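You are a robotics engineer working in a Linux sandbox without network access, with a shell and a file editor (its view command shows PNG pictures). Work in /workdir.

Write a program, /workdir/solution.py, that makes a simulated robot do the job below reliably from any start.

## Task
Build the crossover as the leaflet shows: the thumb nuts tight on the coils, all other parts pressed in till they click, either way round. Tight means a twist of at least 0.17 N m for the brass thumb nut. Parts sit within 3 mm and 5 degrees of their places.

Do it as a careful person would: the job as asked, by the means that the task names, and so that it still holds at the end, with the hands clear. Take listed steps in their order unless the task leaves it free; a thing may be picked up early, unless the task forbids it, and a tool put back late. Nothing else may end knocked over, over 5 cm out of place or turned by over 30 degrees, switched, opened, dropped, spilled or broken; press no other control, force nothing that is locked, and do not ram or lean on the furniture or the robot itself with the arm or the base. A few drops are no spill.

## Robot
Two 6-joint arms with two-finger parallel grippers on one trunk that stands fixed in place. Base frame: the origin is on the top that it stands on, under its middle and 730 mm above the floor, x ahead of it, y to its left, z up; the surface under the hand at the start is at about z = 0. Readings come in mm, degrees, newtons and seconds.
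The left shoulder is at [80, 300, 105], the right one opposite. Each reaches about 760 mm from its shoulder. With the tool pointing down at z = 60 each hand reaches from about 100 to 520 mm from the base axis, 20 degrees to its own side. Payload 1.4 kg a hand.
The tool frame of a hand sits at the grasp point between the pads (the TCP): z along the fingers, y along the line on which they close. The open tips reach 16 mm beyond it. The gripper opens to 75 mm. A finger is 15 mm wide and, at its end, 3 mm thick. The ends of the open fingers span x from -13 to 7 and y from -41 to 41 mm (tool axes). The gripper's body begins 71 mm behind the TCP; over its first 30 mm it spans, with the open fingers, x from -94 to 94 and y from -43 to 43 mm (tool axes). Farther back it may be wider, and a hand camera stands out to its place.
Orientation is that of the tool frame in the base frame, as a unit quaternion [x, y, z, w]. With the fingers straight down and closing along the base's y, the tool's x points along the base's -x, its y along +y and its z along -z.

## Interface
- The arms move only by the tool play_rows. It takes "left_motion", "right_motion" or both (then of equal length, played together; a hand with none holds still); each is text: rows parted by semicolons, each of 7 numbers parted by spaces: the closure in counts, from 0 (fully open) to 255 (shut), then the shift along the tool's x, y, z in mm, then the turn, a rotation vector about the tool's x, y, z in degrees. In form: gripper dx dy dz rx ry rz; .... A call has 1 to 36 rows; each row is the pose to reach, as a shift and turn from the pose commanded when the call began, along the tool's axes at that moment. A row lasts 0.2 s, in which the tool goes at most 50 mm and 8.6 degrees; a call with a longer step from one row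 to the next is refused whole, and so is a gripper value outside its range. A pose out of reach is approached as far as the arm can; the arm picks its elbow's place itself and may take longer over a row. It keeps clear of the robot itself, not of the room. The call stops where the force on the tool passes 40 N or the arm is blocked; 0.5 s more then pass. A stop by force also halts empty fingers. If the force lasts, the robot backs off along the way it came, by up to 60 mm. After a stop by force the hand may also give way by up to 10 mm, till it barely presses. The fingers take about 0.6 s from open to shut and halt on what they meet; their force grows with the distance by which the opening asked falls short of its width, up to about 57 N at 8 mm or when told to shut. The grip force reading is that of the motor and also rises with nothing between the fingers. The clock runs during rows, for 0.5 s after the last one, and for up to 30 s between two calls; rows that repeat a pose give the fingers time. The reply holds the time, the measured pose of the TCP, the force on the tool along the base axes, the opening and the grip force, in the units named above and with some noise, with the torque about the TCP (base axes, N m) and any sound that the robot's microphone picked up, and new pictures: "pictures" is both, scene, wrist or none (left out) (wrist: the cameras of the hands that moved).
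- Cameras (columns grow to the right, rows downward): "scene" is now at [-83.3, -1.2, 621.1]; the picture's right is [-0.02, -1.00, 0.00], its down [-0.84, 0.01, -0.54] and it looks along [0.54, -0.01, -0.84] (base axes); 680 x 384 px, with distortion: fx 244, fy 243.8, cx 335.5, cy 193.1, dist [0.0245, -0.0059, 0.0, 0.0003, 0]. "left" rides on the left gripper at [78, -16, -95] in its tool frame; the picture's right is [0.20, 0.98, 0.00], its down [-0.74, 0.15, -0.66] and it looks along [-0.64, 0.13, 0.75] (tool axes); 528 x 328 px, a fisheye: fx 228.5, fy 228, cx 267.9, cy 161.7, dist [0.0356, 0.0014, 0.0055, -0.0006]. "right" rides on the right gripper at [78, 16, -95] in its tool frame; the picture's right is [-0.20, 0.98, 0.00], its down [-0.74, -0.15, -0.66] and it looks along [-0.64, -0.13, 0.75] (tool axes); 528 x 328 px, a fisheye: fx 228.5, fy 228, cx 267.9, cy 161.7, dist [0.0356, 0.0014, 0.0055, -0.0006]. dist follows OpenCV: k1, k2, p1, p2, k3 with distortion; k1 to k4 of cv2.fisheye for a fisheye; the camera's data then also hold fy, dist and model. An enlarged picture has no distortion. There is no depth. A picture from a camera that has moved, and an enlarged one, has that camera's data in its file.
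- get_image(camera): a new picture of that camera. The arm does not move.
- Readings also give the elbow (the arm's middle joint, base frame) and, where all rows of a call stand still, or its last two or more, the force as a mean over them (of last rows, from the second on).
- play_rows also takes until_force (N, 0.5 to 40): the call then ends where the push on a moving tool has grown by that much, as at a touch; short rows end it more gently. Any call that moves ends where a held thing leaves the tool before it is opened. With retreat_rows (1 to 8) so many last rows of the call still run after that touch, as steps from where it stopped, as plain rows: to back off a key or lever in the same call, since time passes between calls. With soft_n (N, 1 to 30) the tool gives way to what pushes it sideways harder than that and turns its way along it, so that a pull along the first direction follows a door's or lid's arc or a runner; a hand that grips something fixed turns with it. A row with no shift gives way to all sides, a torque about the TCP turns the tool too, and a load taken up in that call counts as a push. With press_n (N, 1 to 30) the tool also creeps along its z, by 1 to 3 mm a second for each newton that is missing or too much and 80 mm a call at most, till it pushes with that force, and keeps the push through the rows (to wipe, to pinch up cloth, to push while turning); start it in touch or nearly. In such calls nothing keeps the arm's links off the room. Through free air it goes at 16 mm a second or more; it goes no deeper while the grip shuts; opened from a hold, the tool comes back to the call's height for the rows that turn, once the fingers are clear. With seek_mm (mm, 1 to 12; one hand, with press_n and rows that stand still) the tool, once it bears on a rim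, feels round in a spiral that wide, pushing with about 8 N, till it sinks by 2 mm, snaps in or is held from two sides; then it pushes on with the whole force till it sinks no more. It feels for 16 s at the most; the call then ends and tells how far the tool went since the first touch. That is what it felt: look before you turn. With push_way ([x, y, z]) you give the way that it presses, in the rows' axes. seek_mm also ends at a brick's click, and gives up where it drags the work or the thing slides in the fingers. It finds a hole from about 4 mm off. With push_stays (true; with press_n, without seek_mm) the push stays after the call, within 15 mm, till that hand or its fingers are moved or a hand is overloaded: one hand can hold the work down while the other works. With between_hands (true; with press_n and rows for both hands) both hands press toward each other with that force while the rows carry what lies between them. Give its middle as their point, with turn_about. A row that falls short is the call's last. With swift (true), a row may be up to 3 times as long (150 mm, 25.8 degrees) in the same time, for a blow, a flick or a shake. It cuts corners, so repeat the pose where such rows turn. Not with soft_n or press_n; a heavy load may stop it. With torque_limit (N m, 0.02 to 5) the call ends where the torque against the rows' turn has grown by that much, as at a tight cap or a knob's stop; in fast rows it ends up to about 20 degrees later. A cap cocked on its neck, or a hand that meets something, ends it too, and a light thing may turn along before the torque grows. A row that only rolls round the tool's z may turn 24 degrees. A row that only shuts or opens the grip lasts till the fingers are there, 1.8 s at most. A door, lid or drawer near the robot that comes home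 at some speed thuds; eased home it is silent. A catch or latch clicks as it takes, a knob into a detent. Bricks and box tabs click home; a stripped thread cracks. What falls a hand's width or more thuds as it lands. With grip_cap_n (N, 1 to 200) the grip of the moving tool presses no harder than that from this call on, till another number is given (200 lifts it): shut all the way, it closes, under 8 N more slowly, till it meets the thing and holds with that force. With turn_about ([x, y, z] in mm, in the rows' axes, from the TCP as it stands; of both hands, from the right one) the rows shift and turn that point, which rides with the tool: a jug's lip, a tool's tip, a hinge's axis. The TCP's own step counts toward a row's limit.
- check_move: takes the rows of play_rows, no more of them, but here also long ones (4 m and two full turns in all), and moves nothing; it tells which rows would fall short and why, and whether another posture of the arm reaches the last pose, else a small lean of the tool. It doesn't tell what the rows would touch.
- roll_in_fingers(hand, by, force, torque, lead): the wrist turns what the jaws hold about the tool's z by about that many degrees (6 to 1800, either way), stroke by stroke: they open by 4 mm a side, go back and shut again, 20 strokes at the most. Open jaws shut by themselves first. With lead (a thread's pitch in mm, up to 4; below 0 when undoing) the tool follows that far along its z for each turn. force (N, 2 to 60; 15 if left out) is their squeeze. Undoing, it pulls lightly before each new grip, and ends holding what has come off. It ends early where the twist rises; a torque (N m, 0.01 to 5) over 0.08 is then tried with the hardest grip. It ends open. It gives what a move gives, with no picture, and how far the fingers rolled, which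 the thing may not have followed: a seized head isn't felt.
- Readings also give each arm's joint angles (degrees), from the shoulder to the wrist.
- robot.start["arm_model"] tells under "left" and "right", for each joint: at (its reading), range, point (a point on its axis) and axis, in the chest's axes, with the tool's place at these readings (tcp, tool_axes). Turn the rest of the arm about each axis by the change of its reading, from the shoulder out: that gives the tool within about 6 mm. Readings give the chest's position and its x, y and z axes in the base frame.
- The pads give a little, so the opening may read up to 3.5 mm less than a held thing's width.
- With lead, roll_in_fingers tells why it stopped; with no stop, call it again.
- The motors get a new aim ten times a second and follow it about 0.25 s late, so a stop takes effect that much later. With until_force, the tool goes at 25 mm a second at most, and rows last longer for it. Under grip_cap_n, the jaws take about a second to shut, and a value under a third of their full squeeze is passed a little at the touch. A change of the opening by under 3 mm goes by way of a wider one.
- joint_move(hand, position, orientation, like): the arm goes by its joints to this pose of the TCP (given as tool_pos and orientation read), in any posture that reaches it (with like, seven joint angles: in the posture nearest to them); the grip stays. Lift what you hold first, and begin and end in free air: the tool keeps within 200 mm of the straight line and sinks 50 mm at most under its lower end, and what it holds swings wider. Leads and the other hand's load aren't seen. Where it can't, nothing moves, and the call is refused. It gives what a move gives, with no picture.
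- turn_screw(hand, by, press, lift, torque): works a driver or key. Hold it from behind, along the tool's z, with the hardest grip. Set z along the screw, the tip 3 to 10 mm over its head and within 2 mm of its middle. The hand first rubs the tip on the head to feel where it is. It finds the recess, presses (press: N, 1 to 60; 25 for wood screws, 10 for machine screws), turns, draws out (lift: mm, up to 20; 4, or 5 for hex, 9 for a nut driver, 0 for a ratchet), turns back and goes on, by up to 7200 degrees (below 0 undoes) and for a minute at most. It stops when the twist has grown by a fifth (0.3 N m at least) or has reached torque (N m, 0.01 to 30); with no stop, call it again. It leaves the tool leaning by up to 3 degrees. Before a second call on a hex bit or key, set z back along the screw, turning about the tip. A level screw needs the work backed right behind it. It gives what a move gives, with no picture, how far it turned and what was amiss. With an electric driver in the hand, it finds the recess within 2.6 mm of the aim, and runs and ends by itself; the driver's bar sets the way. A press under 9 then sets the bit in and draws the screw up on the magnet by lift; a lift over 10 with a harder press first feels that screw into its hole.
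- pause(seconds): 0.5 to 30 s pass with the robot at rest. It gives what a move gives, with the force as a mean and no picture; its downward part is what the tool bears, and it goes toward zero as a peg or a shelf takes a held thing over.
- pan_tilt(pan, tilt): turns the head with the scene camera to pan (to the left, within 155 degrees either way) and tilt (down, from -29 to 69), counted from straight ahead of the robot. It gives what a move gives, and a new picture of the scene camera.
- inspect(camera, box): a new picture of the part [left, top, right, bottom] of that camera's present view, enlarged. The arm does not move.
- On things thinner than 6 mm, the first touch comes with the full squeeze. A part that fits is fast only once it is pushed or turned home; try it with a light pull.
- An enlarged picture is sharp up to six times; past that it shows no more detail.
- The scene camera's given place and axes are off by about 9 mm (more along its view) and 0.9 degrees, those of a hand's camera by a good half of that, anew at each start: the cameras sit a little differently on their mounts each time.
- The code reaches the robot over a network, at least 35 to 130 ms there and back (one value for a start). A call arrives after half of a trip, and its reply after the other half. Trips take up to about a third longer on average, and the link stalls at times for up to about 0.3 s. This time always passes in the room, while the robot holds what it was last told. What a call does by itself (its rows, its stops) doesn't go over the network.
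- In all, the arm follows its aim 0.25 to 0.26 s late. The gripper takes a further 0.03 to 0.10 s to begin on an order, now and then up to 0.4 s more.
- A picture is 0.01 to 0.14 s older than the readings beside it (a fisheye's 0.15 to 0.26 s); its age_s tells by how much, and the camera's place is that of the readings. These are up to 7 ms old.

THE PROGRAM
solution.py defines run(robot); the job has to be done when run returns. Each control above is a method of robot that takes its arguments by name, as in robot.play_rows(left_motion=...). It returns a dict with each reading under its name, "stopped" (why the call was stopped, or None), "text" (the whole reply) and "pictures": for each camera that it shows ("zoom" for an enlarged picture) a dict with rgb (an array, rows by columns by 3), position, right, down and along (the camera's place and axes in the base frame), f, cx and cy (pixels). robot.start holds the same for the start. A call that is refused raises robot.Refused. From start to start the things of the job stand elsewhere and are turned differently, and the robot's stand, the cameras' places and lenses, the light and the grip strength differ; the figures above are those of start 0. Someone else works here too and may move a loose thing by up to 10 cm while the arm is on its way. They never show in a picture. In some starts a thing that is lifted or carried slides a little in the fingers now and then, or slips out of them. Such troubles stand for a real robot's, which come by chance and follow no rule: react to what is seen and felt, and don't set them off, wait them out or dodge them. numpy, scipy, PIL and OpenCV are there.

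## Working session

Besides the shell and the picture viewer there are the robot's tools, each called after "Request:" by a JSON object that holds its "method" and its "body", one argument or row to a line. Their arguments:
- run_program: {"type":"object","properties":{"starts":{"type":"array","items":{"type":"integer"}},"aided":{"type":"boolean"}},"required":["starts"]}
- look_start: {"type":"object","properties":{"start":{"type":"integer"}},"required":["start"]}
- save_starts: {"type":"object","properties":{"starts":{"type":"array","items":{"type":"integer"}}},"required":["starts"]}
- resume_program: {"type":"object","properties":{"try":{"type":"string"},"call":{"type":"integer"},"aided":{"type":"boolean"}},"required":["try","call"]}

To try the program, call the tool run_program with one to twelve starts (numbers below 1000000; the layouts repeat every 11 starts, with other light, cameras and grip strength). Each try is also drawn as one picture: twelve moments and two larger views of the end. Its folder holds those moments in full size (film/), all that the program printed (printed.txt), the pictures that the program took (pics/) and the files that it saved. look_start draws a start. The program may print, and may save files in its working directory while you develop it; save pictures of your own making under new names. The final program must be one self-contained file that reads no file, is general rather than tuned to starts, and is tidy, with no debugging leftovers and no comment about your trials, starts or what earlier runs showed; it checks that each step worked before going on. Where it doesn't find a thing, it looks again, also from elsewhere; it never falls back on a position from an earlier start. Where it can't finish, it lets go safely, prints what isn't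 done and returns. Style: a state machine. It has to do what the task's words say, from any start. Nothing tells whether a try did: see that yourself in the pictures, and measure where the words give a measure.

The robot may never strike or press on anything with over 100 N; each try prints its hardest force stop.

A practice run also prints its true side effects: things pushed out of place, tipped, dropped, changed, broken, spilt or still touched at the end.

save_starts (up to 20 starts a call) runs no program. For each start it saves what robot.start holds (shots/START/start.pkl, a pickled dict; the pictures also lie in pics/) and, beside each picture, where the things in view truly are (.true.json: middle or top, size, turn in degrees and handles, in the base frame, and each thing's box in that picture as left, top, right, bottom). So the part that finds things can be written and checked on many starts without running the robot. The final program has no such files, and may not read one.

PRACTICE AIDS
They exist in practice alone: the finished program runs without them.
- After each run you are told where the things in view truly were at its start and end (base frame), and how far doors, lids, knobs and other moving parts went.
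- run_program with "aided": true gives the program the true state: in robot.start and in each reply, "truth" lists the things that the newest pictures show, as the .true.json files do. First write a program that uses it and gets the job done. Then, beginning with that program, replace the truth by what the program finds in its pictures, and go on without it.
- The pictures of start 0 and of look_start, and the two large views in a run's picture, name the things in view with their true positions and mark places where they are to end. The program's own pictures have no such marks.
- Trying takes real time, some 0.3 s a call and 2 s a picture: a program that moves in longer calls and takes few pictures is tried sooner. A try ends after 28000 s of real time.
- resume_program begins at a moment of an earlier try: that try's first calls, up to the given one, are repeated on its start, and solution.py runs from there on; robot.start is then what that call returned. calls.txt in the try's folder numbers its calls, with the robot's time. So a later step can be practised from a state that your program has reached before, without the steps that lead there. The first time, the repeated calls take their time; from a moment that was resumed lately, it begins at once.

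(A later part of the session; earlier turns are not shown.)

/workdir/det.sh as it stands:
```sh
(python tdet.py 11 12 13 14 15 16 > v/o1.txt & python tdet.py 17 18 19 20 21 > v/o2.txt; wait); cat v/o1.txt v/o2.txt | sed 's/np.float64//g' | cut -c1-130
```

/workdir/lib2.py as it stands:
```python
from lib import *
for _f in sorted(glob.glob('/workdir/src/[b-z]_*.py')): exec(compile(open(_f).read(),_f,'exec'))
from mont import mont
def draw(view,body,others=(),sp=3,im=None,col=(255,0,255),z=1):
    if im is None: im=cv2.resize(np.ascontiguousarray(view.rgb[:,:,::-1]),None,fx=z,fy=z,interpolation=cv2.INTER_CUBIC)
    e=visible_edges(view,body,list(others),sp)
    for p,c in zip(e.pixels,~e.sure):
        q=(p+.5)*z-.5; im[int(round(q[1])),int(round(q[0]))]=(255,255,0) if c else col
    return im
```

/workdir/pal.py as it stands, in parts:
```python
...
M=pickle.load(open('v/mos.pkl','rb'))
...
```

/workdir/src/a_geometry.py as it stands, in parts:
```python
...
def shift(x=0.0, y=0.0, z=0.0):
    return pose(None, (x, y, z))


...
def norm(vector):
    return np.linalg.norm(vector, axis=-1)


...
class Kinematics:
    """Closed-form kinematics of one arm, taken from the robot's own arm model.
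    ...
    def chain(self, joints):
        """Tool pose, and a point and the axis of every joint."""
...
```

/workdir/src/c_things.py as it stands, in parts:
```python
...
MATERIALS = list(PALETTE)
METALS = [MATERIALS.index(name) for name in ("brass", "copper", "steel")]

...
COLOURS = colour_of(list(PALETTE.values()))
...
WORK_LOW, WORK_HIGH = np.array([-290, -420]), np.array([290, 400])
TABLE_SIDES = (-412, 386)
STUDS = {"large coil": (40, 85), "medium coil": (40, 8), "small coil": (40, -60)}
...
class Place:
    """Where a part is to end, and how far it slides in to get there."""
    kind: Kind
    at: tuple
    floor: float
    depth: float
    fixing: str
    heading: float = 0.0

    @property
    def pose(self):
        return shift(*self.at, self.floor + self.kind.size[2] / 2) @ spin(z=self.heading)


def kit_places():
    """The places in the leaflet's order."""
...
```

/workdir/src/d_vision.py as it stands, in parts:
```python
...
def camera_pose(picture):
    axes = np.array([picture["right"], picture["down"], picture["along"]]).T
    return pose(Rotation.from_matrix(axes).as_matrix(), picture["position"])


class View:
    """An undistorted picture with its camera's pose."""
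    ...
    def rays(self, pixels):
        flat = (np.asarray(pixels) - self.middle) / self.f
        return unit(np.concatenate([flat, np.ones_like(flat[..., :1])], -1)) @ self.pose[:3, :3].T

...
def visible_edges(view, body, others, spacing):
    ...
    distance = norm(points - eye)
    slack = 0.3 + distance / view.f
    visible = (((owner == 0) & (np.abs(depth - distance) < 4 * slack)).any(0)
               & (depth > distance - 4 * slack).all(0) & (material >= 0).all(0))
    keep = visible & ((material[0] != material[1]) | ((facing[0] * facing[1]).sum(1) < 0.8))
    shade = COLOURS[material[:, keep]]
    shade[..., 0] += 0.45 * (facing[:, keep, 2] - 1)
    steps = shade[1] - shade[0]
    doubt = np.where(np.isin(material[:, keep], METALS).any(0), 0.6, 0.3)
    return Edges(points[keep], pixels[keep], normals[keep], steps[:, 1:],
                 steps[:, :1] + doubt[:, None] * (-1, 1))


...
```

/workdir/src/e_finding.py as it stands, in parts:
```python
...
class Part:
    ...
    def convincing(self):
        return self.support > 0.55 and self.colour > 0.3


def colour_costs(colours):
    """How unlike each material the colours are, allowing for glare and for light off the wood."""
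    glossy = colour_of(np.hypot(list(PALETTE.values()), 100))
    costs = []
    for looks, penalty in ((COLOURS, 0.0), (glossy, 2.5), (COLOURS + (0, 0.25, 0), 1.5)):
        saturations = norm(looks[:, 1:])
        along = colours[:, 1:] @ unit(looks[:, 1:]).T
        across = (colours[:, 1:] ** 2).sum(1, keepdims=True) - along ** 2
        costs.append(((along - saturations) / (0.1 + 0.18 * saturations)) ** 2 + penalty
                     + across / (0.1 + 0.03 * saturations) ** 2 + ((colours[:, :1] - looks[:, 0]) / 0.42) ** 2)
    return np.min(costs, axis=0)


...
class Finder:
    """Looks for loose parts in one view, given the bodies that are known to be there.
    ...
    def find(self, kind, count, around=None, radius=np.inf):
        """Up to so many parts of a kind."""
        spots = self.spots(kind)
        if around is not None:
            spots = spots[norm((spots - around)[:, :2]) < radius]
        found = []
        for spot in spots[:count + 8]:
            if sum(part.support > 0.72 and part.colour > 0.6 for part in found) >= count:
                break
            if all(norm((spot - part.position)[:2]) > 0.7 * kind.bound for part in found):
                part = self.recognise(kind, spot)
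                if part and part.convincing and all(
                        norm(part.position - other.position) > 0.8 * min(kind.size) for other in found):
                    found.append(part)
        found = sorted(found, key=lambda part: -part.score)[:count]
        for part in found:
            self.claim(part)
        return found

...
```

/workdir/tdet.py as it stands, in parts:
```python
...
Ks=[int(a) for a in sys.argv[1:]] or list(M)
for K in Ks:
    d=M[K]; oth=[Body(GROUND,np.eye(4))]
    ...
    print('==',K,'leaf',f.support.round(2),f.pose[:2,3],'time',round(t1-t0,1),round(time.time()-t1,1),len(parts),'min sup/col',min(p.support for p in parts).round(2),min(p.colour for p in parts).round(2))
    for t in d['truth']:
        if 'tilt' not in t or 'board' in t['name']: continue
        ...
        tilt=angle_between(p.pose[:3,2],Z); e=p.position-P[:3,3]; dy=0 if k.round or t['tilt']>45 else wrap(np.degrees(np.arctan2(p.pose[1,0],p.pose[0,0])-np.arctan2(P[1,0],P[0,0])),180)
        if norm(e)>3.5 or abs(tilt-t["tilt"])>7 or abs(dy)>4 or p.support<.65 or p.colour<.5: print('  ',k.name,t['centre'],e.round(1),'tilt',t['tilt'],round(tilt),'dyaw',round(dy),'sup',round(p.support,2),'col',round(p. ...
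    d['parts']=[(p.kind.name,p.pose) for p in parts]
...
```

```bash
cd /workdir && sed -i 's/TABLE_SIDES = (-412, 386)/TABLE_SIDES = (-420, 384)/' src/c_things.py && python - <<'E'
s=open('/workdir/src/e_finding.py').read()
s=s.replace('''    costs = []
    for looks, penalty in ((COLOURS, 0.0), (glossy, 2.5), (COLOURS + (0, 0.25, 0), 1.5)):''','''    tinted = COLOURS + np.outer(np.isin(MATERIALS, ("white", "black", "steel")), (-0.3, 0.3, 0))
    shade = np.where(np.isin(MATERIALS, METALS), 0.7, 0.42)
    costs = []
    for looks, penalty in ((COLOURS, 0.0), (glossy, 2.5), (tinted, 1.0)):''').replace("looks[:, 0]) / 0.42) ** 2)","looks[:, 0]) / shade) ** 2)")
s=s.replace("return self.support > 0.55 and self.colour > 0.3","return self.support > 0.5 and self.colour > 0.15 and self.quality > 0.8").replace('''    @property
    def convincing''','''    @property
    def quality(self):
        return self.support + 0.5 * self.colour

    @property
    def convincing''').replace("part.support > 0.72 and part.colour > 0.6 for","part.quality > 1.05 for")
open('/workdir/src/e_finding.py','w').write(s)
s=open('/workdir/src/c_things.py').read()
s=s.replace('METALS = [MATERIALS.index(name) for name in ("brass", "copper", "steel")]','METALS = ("brass", "copper", "steel")')
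open('/workdir/src/c_things.py','w').write(s)
s=open('/workdir/src/d_vision.py').read()
s=s.replace("np.isin(material[:, keep], METALS).any(0)","np.isin(MATERIALS, METALS)[material[:, keep]].any(0)")
open('/workdir/src/d_vision.py','w').write(s)
s=open('/workdir/tdet.py').read()
s=s.replace("for K in Ks:","ALL=[]\n_r=Finder.recognise\ndef rec(s,k,sp):\n    p=_r(s,k,sp); ALL.append(p); return p\nFinder.recognise=rec\nfor K in Ks:\n    ALL.clear()",1).replace("    for t in d['truth']:","    fp=[p for p in ALL if p and all(norm(p.position-q.position)>15 or q.kind is not p.kind for q in parts)]; print('   tried',len(ALL),'false',[(p.kind.name[:7],float(round(p.support,2)),float(round(p.colour,2))) for p in sorted(fp,key=lambda p:-p.quality)[:3]])\n    for t in d['truth']:").replace("p.support<.65 or p.colour<.5","p.quality<.98")
open('/workdir/tdet.py','w').write(s)
E
sh det.sh
```

```text
== 11 leaf 0.87 [204.79 -58.29] time 1.8 12.1 15 min sup/col 0.73 0.47
   tried 18 false [('large c', 0.62, 0.22), ('medium ', 0.46, 0.03), ('large c', 0.24, -0.24)]
   fuse [195.0, -229.0, 22.0] [ 0.2 -1.2  1.2] tilt 0 8 dyaw -2 sup 0.87 col 1.0
== 12 leaf 0.88 [208.73 -13.74] time 1.5 13.5 15 min sup/col 0.62 0.54
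   tried 16 false [('medium ', 0.44, 0.28)]
   fuse [518.0, -264.0, 22.0] [ 1.9 -1.4  1.1] tilt 0 7 dyaw -1 sup 0.74 col 0.83
== 13 leaf 0.8 [200.25 -12.45] time 1.4 13.9 15 min sup/col 0.67 0.6
   tried 18 false [('medium ', 0.49, 0.08), ('large c', 0.46, 0.1), ('large c', 0.19, -0.47)]
   resistor [158.0, -103.0, 9.0] [1.9 0.2 6.3] tilt 0 17 dyaw 1 sup 0.83 col 0.89
== 14 leaf 0.94 [202.82  47.07] time 1.8 15.0 15 min sup/col 0.7 0.82
   tried 17 false [('medium ', 0.69, 0.11), ('large c', 0.37, 0.14)]
== 15 leaf 0.76 [198.29 -48.76] time 1.4 13.9 15 min sup/col 0.64 0.64
   tried 16 false [('medium ', 0.42, 0.18)]
   terminal block [169.0, -11.0, 10.0] [1.5 1.2 1.8] tilt 0 12 dyaw 0 sup 0.85 col 0.78
== 16 leaf 0.89 [203.71 -43.9 ] time 1.2 12.7 15 min sup/col 0.69 0.71
   tried 15 false []
   fuse [447.0, -233.0, 22.0] [ 3.1 -1.9 -0.3] tilt 0 1 dyaw 1 sup 0.87 col 0.93
== 17 leaf 0.94 [194.62  36.88] time 1.8 16.0 15 min sup/col 0.66 0.57
   tried 24 false [('resisto', 0.47, 0.74), ('medium ', 0.69, 0.15), ('resisto', 0.43, 0.6)]
   resistor [547.0, -172.0, 9.0] [ 0.6 -0.5  0.5] tilt 180 2 dyaw 0 sup 0.67 col 0.57
   fuse [197.0, -239.0, 22.0] [ 0.4 -1.4  1.3] tilt 0 8 dyaw -1 sup 0.89 col 0.99
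== 18 leaf 0.77 [203.79 -15.7 ] time 1.2 16.2 15 min sup/col 0.68 0.34
   tried 24 false [('black c', 0.41, 0.99), ('black c', 0.39, 0.97), ('black c', 0.38, 0.94)]
== 19 leaf 0.85 [204.17   8.41] time 1.2 20.5 15 min sup/col 0.64 0.58
   tried 25 false [('large c', 0.61, 0.24), ('resisto', 0.4, 0.54), ('resisto', 0.22, 0.37)]
   resistor [568.0, -192.0, 9.0] [ 1.5 -0.6 -0.8] tilt 0 1 dyaw 2 sup 0.66 col 0.58
   fuse [549.0, -265.0, 5.0] [ 1.8 -1.2 -0.3] tilt 90 90 dyaw 0 sup 0.66 col 0.59
== 20 leaf 0.95 [193.04  69.25] time 1.4 15.2 15 min sup/col 0.69 0.75
   tried 18 false [('large c', 0.66, 0.33), ('medium ', 0.39, 0.11), ('large c', 0.29, -0.17)]
== 21 leaf 0.91 [192.84 -25.14] time 1.7 13.6 15 min sup/col 0.7 0.74
   tried 16 false [('medium ', 0.75, 0.18)]
   resistor [187.0, -53.0, 18.0] [-0.3 -0.3 -2.8] tilt 25 12 dyaw -1 sup 0.96 col 0.97
```

```bash
cd /workdir && paste <(head -25 runs/019_start0/log.txt) <(head -25 runs/019_start11/log.txt); head -20 runs/019_start22/log.txt
```

```text
0 [-0.17  0.44 -0.37  0.3  -0.19 -0.15]	0 [-0.2  -0.57  0.44 -0.3  -0.28  0.14]
1 [ 0.13  0.24 -0.03  0.25 -0.07 -0.01]	1 [-0.05 -0.08  0.07  0.36  0.03  0.29]
2 [ 0.3   0.34 -0.1   0.64  0.43  0.65]	2 [0.06 0.22 0.12 0.68 0.22 0.41]
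3 [0.37 0.31 0.46 0.65 0.82 1.05]	3 [0.43 0.24 0.37 0.71 0.69 1.11]
4 [0.49 0.52 0.36 1.45 1.01 1.59]	4 [0.39 0.62 0.52 1.11 0.66 1.48]
5 [0.75 0.55 0.51 1.47 1.36 1.86]	5 [0.66 0.63 0.71 1.19 1.36 1.68]
6 [0.8  0.71 0.84 1.9  1.42 2.32]	6 [0.63 0.8  0.81 1.62 1.41 2.15]
5 [0.57 0.84 0.67 1.94 1.32 1.93]	5 [0.63 0.87 0.68 1.55 1.4  2.07]
4 [0.65 0.76 0.79 1.33 1.39 1.67]	4 [0.48 0.75 0.83 1.19 1.27 1.66]
3 [0.55 0.63 0.58 0.98 1.23 1.24]	3 [0.46 0.69 0.61 0.9  1.12 1.31]
2 [0.39 0.56 0.42 0.67 0.85 0.75]	2 [0.37 0.48 0.49 0.55 0.95 0.89]
1 [0.27 0.43 0.32 0.35 0.57 0.62]	1 [0.29 0.24 0.5  0.22 0.67 0.48]
0 [ 0.27  0.13  0.48 -0.09  0.51  0.3 ]	0 [ 0.15  0.15  0.5  -0.12  0.51  0.5 ]
-1 [ 0.19  0.1  -0.04 -0.06  0.   -0.36]	-1 [-0.15  0.06  0.32 -0.6  -0.14 -0.29]
-2 [ 0.    0.12 -0.3  -0.38 -0.06 -0.3 ]	-2 [-0.18 -0.07  0.12 -0.6  -0.29 -0.72]
-3 [-0.25 -0.16 -0.28 -1.1  -0.64 -1.05]	-3 [-0.23 -0.26 -0.18 -0.98 -0.63 -1.09]
-4 [-0.44 -0.33 -0.76 -0.98 -1.05 -1.29]	-4 [-0.4  -0.34 -0.3  -1.22 -0.8  -1.26]
-3 [-0.43 -0.29 -0.44 -1.12 -1.03 -1.29]	-3 [-0.35 -0.23 -0.44 -0.96 -0.77 -1.22]
-2 [-0.28 -0.32 -0.17 -1.04 -0.75 -0.82]	-2 [-0.29 -0.22 -0.36 -0.85 -0.62 -0.83]
-1 [-0.27 -0.17 -0.25 -0.32 -0.54 -0.4 ]	-1 [-0.26 -0.32 -0.2  -0.69 -0.48 -0.55]
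0 [ 0.   -0.06  0.08  0.   -0.23 -0.3 ]	0 [-0.3  -0.13 -0.3  -0.01 -0.16 -0.12]
1 [ 0.18 -0.28  0.4  -0.02  0.13  0.2 ]	1 [-0.01 -0.12  0.03  0.2   0.01 -0.15]
2 [0.   0.17 0.28 0.57 0.21 0.76]	2 [0.05 0.18 0.05 0.56 0.19 0.4 ]
3 [0.33 0.2  0.35 0.66 0.69 0.85]	3 [0.1  0.21 0.3  0.84 0.36 0.93]
4 [0.43 0.3  0.7  0.89 0.74 1.36]	4 [0.49 0.63 0.4  1.32 0.78 1.26]
none [ 0.11  0.44 -0.67  0.44 -0.09 -0.27] [0.36 1.14 0.4 ] [-1. -1.  1. -1.  0.  1.]
dither2 [-0.05  0.03  0.14  0.05 -0.05 -0.02] [-0.42 -0.73 -0.7 ] [-1.  1. -1.  1.  0. -1.]
dither1 [ 0.02 -0.21  0.15  0.07  0.    0.16] [-0.76 -0.29  0.9 ] [-1.  1. -1.  1.  0. -1.]
slow [ 0.12  0.09  0.35 -0.12  0.06 -0.15] [-1.14 -0.42 -1.9 ] [-1. -1.  1. -1.  0.  1.]
none [-0.06 -0.37  0.47 -0.21  0.02  0.36] [-0.61 -0.88  0.5 ] [ 1.  1. -1. -1.  0. -1.]
dither2 [-0.07 -0.04  0.37 -0.22 -0.02  0.09] [-0.37 -0.71 -1.3 ] [ 1.  1. -1.  1.  0. -1.]
dither1 [-0.02 -0.25  0.5  -0.24  0.11  0.03] [-0.27 -0.94 -0.3 ] [ 1.  1. -1.  1.  0.  1.]
right hand out of reach, approached as far as the arm can row 1 (row 1: joint 4 at its end (1 is at the shoulder); short by 8.0 mm and 0.0 degrees)
slow [-0.46 -2.31  4.91 -2.82  0.06 -1.3 ] [ 0.25 -6.17 -3.8 ] [-1.  1.  1. -1.  0.  1.]
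none [-0.97 -2.05  3.79 -2.51 -0.07 -1.38] [ 1.89 -8.15 -2.6 ] [ 1.  1. -1.  1.  0.  1.]
dither2 [-0.84 -1.56  3.39 -1.98 -0.05 -0.74] [ 0.64 -7.55 -3.8 ] [-1.  1. -1.  1.  0.  1.]
dither1 [-0.76 -1.06  2.71 -1.71  0.15 -0.93] [ 0.96 -6.95 -4.3 ] [-1. -1.  1. -1.  0.  1.]
slow [-0.89 -1.37  2.94 -1.8   0.02 -0.77] [ 1.83 -7.54 -3.8 ] [ 1.  1.  1. -1.  0. -1.]
none [-0.68 -1.3   3.53 -2.01 -0.07 -0.47] [ 0.38 -7.02 -6.1 ] [-1. -1.  1. -1.  0. -1.]
dither2 [-1.04 -0.77  2.31 -1.7  -0.05 -1.33] [ 2.35 -7.25 -5.4 ] [-1.  1. -1. -1.  0.  1.]
dither1 [-1.13 -1.06  2.26 -1.45 -0.04 -1.01] [ 1.72 -8.25 -2.9 ] [ 1.  1. -1.  1.  0. -1.]
slow [-1.03 -1.68  3.43 -2.1  -0.1  -0.8 ] [ 1.88 -8.42 -3.7 ] [ 1.  1. -1.  1.  0. -1.]
none [-0.86 -1.46  3.05 -2.04  0.04 -0.62] [ 1.37 -7.03 -3.3 ] [ 1.  1. -1.  1.  0. -1.]
dither2 [-1.   -1.05  2.69 -1.77 -0.23 -1.  ] [ 0.88 -7.31 -5.1 ] [ 1.  1. -1.  1.  0. -1.]
dither1 [-0.91 -0.8   2.26 -1.58  0.01 -1.16] [ 1.57 -6.89 -4.9 ] [ 1.  1. -1. -1.  0. -1.]
```

```bash
cd /workdir && cat runs/*/log.txt | grep -a "^STOP" | sed 's/[0-9.]\+/N/g' | sort | uniq -c | sort -rn | cut -c1-420 | head -12; python - <<'E'
from pal import *
L=pickle.load(open('runs/019_start33/log.pkl','rb'))
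print([k for k in L[-1][2]])
for e in pickle.load(open('runs/018_start0/log.pkl','rb')):
    if e[2].get('heard'): print({k:v for k,v in e[2].items() if k in('heard','stopped')}); break
d=M[11]; v=View(d['wide'],shift(357,65,23)@d['pose'])
st=pickle.load(open('shots/0/start.pkl','rb')); p=st['pictures']['scene']; v=View(p,camera_pose(p))
for px in ((330,310),(308,310),(352,310),(330,288),(330,332),(160,295),(245,295),(245,272),(412,298),(495,298),(412,272)):
    r=v.rays(np.array(px,float)); print(px,(v.eye+r*(0-v.eye[2])/r[2]).round())
for h in HANDS:
    k=Kinematics(st['arm_model'][h],pose(np.array(st['chest axes']).T,st['chest position'])); T,p,a=k.chain(np.array([0,-50,110,50,90,0.])); print(T[:3],p)
E
tail -32 runs/019_start33/log.txt | cut -c1-170
```

```text
      1 STOP stopped in row N (left hand): the torque grew by the amount asked; the commanded pose is now the measured one
      1 STOP stopped in row N (left hand): it sank and bears again, or is held from two sides; the commanded pose is now the measured one
['stopped', 'text', 'time_s', 'left_tool_pos', 'left_orientation', 'left_ft_force', 'left_mean force', 'left_moment', 'left_gripper_width', 'left_finger_force', 'left_joint angles', 'left_elbow', 'right_tool_pos', 'right_orientation', 'right_ft_force', 'right_mean force', 'right_moment', 'right_gripper_width', 'right_finger_force', 'right_joint angles', 'right_elbow', "left joints allow a turn about the tool's z of", 'chest position', 'chest axes', 'head pan, tilt', 'truth', 'pictures']
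{'stopped': 'stopped in row 10 (right hand): it sank and bears again, or is held from two sides; the commanded pose is now the measured one', 'heard': 'snap'}
(330, 310) [-5. 10.  0.]
(308, 310) [-4. 61.  0.]
(352, 310) [ -6. -41.   0.]
(330, 288) [44. 10.  0.]
(330, 332) [-49.  10.   0.]
(160, 295) [ 34. 416.   0.]
(245, 295) [ 31. 213.   0.]
(245, 272) [ 85. 223.   0.]
(412, 298) [  18. -184.    0.]
(495, 298) [  15. -381.    0.]
(412, 272) [  79. -195.    0.]
[[ -0.34   0.     0.94 270.65]
 [  0.     1.    -0.   299.91]
 [ -0.94   0.    -0.34 325.43]] [[  60.    299.9    63.9 ]
 [  80.    299.85  104.8 ]
 [-122.28  299.84  274.54]
 [  59.89  299.88  448.94]
 [ 142.95  299.86  460.75]
 [ 162.56  299.91  411.52]]
[[  -0.34   -0.      0.94  270.65]
 [   0.      1.      0.   -300.09]
 [  -0.94    0.     -0.34  325.48]] [[  60.   -300.1    63.9 ]
 [  80.   -300.03  104.8 ]
 [-122.25 -300.08  274.46]
 [  59.94 -300.1   448.98]
 [ 142.92 -300.14  460.8 ]
 [ 162.63 -300.11  411.64]]
grip 141.0 [401.7, 72.1, 74.8] [  -1.89   -0.54 -112.26] F [0.5, 0.4, 1.5] w 33.7 0.0 None
grip 145.1 [401.3, 79.2, 76.8] [ 1.4   0.35 40.13] F [1.2, -0.5, 0.3] w 22.9 57.1 None
3 38.8 [0.0, -0.09, 0.14] None None
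6 36.3 [0.18, 0.25, 0.1] None None
9 33.5 [0.26, 0.24, 0.2] None None
   T brass thumb nut [398.0, 73.0, 57.0] -99.0 0 [48.0, 67.0]
12 30.4 [-0.13, 0.0, 0.19] None None
15 28.0 [0.15, 0.18, 0.27] None None
18 25.2 [0.03, 0.06, 0.33] None None
   T brass thumb nut [398.0, 73.0, 57.0] -107.0 0 [48.0, 67.0]
21 22.7 [0.1, 0.16, 0.35] None None
24 20.2 [0.04, 0.09, 0.36] None None
27 17.1 [0.13, 0.03, 0.4] None None
   T brass thumb nut [398.0, 73.0, 57.0] -114.0 0 [48.0, 67.0]
30 14.7 [0.04, 0.11, 0.48] None None
33 11.7 [0.01, 0.09, 0.48] None None
36 9.1 [0.01, 0.11, 0.55] None None
   T brass thumb nut [397.0, 73.0, 57.0] -120.0 0 [48.0, 67.0]
39 6.4 [0.02, 0.1, 0.61] None None
42 4.1 [0.04, 0.07, 0.65] None None
45 1.1 [0.02, 0.05, 0.66] None None
   T brass thumb nut [397.0, 73.0, 57.0] -126.0 0 [48.0, 67.0]
48 -1.4 [0.12, 0.08, 0.72] None None
51 -3.9 [-0.37, -0.05, 0.77] None None
54 -7.5 [0.11, 0.05, 0.73] None None
   T brass thumb nut [397.0, 73.0, 57.0] -130.0 0 [48.0, 67.0]
57 -11.0 [0.09, 0.03, 0.62] None None
60 -16.8 [0.14, 0.0, 0.23] None None
63 -19.7 [0.02, 0.04, 0.27] None None
   T brass thumb nut [397.0, 73.0, 57.0] -131.0 0 [48.0, 67.0]
66 -22.6 [-0.14, -0.01, 0.28] None None
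69 -24.6 [0.09, 0.01, 0.4] None None
```

```bash
cd /workdir; ls; wc -l src/*.py; cat src/a_geometry.py
```

```text
__pycache__
boardmodel.py
det.sh
exp.py
fingermodel.py
lib.py
lib2.py
mont.py
pal.py
pics
runs
shape.py
shots
solution.py
src
start0
t.py
t2.py
tclose.py
tdet.py
tleaf.py
tm.py
tmiss.py
tshape.py
v
  162 src/a_geometry.py
  118 src/b_solids.py
  210 src/c_things.py
  183 src/d_vision.py
  203 src/e_finding.py
  876 total
import itertools
from dataclasses import dataclass, field

import cv2
import numpy as np
from scipy import ndimage
from scipy.spatial import ConvexHull
from scipy.spatial.transform import Rotation

# ----------------------------------------------------------------------------
# Geometry. Poses are 4 x 4 matrices; lengths are in mm, angles in degrees.
# ----------------------------------------------------------------------------

X, Y, Z = np.eye(3)
DOWN = np.diag([-1.0, 1.0, -1.0])
HANDS = ("left", "right")


def pose(rotation=None, position=(0, 0, 0)):
    matrix = np.eye(4)
    matrix[:3, 3] = position
    if rotation is not None:
        matrix[:3, :3] = rotation
    return matrix


def shift(x=0.0, y=0.0, z=0.0):
    return pose(None, (x, y, z))


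def turn(vector):
    """Rotation matrix of a rotation vector."""
    return cv2.Rodrigues(np.radians(np.asarray(vector, float)))[0]


def spin(x=0.0, y=0.0, z=0.0):
    return pose(turn((x, y, z)))


def turn_vector(rotation):
    return Rotation.from_matrix(rotation[:3, :3]).as_rotvec(degrees=True)


def inverse(matrix):
    return pose(matrix[:3, :3].T, -matrix[:3, :3].T @ matrix[:3, 3])


def apply(matrix, points):
    return np.asarray(points, float) @ matrix[:3, :3].T + matrix[:3, 3]


def norm(vector):
    return np.linalg.norm(vector, axis=-1)


def unit(vector):
    vector = np.asarray(vector, float)
    return vector / np.maximum(norm(vector), 1e-9)[..., None]


def angle_between(a, b):
    return float(np.degrees(np.arccos(np.clip(unit(a) @ unit(b), -1, 1))))


def wrap(angle, period=360.0):
    return (angle + period / 2) % period - period / 2


def align(a, b):
    """The smallest rotation that takes direction a to direction b."""
    axis = np.cross(a, b)
    if norm(axis) < 1e-6:
        axis = np.cross(a, X if abs(a[0]) < 0.9 else Y)
    return turn(unit(axis) * angle_between(a, b))


def nudge(matrix, step, pivot):
    """The pose after a world shift step[:3] and a turn step[3:] about the pivot."""
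    rotation = turn(step[3:])
    return pose(rotation, pivot + step[:3] - rotation @ pivot) @ matrix


def difference(a, b, pivot):
    """The step that nudges pose b into pose a."""
    delta = a @ inverse(b)
    return np.r_[apply(delta, pivot) - pivot, turn_vector(delta)]


def blend(a, b, share):
    return nudge(a, share * difference(b, a, a[:3, 3]), a[:3, 3])


class Kinematics:
    """Closed-form kinematics of one arm, taken from the robot's own arm model.

    The joints are swing, shoulder, elbow, wrist pitch, wrist yaw and roll.
    """

    JOINTS = [0, 1, 3, 4, 5, 6]

    def __init__(self, model, chest):
        self.at = np.array(model["at"])[self.JOINTS]
        self.low, self.high = np.array(model["range"])[self.JOINTS].T
        self.points = apply(chest, np.array(model["point"])[self.JOINTS])
        self.axes = unit(np.array(model["axis"])[self.JOINTS] @ chest[:3, :3].T)
        tool_axes = Rotation.from_matrix(np.array(model["tool_axes"]).T).as_matrix()
        self.home = chest @ pose(tool_axes, model["tcp"])
        base, shoulder, elbow, pitch, yaw, roll = self.points
        wrist = roll + self.axes[5] * ((yaw - roll) @ self.axes[5])
        out = np.cross(self.axes[1], Z)
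        self.base = np.r_[base[:2], shoulder[2]]
        self.shoulder_out = (shoulder - base) @ out
        links = np.array([elbow - shoulder, pitch - elbow, wrist - pitch])
        self.lengths = norm(links)
        self.wrist_in_tool = apply(inverse(self.home), wrist)
        self.signs = np.array([self.axes[0, 2], 1, 1, 1, -self.axes[4] @ out,
                               self.axes[5] @ self.home[:3, 2]]).round()
        self.zero = self.at - self.signs * self._angles(self.home[None])[0]

    def _angles(self, tools):
        rotation = tools[:, :3, :3]
        wrist = rotation @ self.wrist_in_tool + tools[:, :3, 3] - self.base
        swing = np.arctan2(wrist[:, 1], wrist[:, 0])
        out = np.stack([np.cos(swing), np.sin(swing), 0 * swing], 1)
        side = np.cross(Z, out)
        along = rotation[:, :, 2]
        yaw = -np.arcsin(np.clip((along * side).sum(1), -1, 1))
        dip = np.arctan2(-along[:, 2], (along * out).sum(1))
        back = -np.sin(dip)[:, None] * out - np.cos(dip)[:, None] * Z
        roll = np.arctan2(-(rotation[:, :, 1] * back).sum(1), (rotation[:, :, 0] * back).sum(1))
        upper, fore, hand = self.lengths
        reach = norm(wrist[:, :2]) - self.shoulder_out - hand * np.cos(dip)
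        rise = wrist[:, 2] + hand * np.sin(dip)
        cosine = (reach ** 2 + rise ** 2 - upper ** 2 - fore ** 2) / (2 * upper * fore)
        bend = np.arccos(np.where(np.abs(cosine) <= 1, cosine, np.nan))
        lift = np.arctan2(rise, reach) + np.arctan2(fore * np.sin(bend), upper + fore * np.cos(bend))
        return np.degrees(np.stack([swing, -lift, bend, dip + lift - bend, yaw, roll], 1))

    def solve(self, tools):
        """Joint angles for one tool pose or a stack of them; NaN where out of reach."""
        tools = np.asarray(tools)
        joints = self.zero + self.signs * self._angles(tools.reshape(-1, 4, 4))
        return joints.reshape(*tools.shape[:-2], 6)

    def margin(self, joints):
        """Degrees left to the nearest joint limit."""
        room = np.minimum(joints - self.low, self.high - joints)
        room[..., 2] = np.minimum(room[..., 2], joints[..., 2] - 30)
        return np.nan_to_num(room.min(-1), nan=-90.0)

    def chain(self, joints):
        """Tool pose, and a point and the axis of every joint."""
        motion, points, axes = np.eye(4), [], []
        for point, axis, angle in zip(self.points, self.axes, joints - self.at):
            points.append(apply(motion, point))
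            axes.append(motion[:3, :3] @ axis)
            rotation = turn(axis * angle)
            motion = motion @ pose(rotation, point - rotation @ point)
        return motion @ self.home, np.array(points), np.array(axes)

    def tool(self, joints):
        return self.chain(joints)[0]
```

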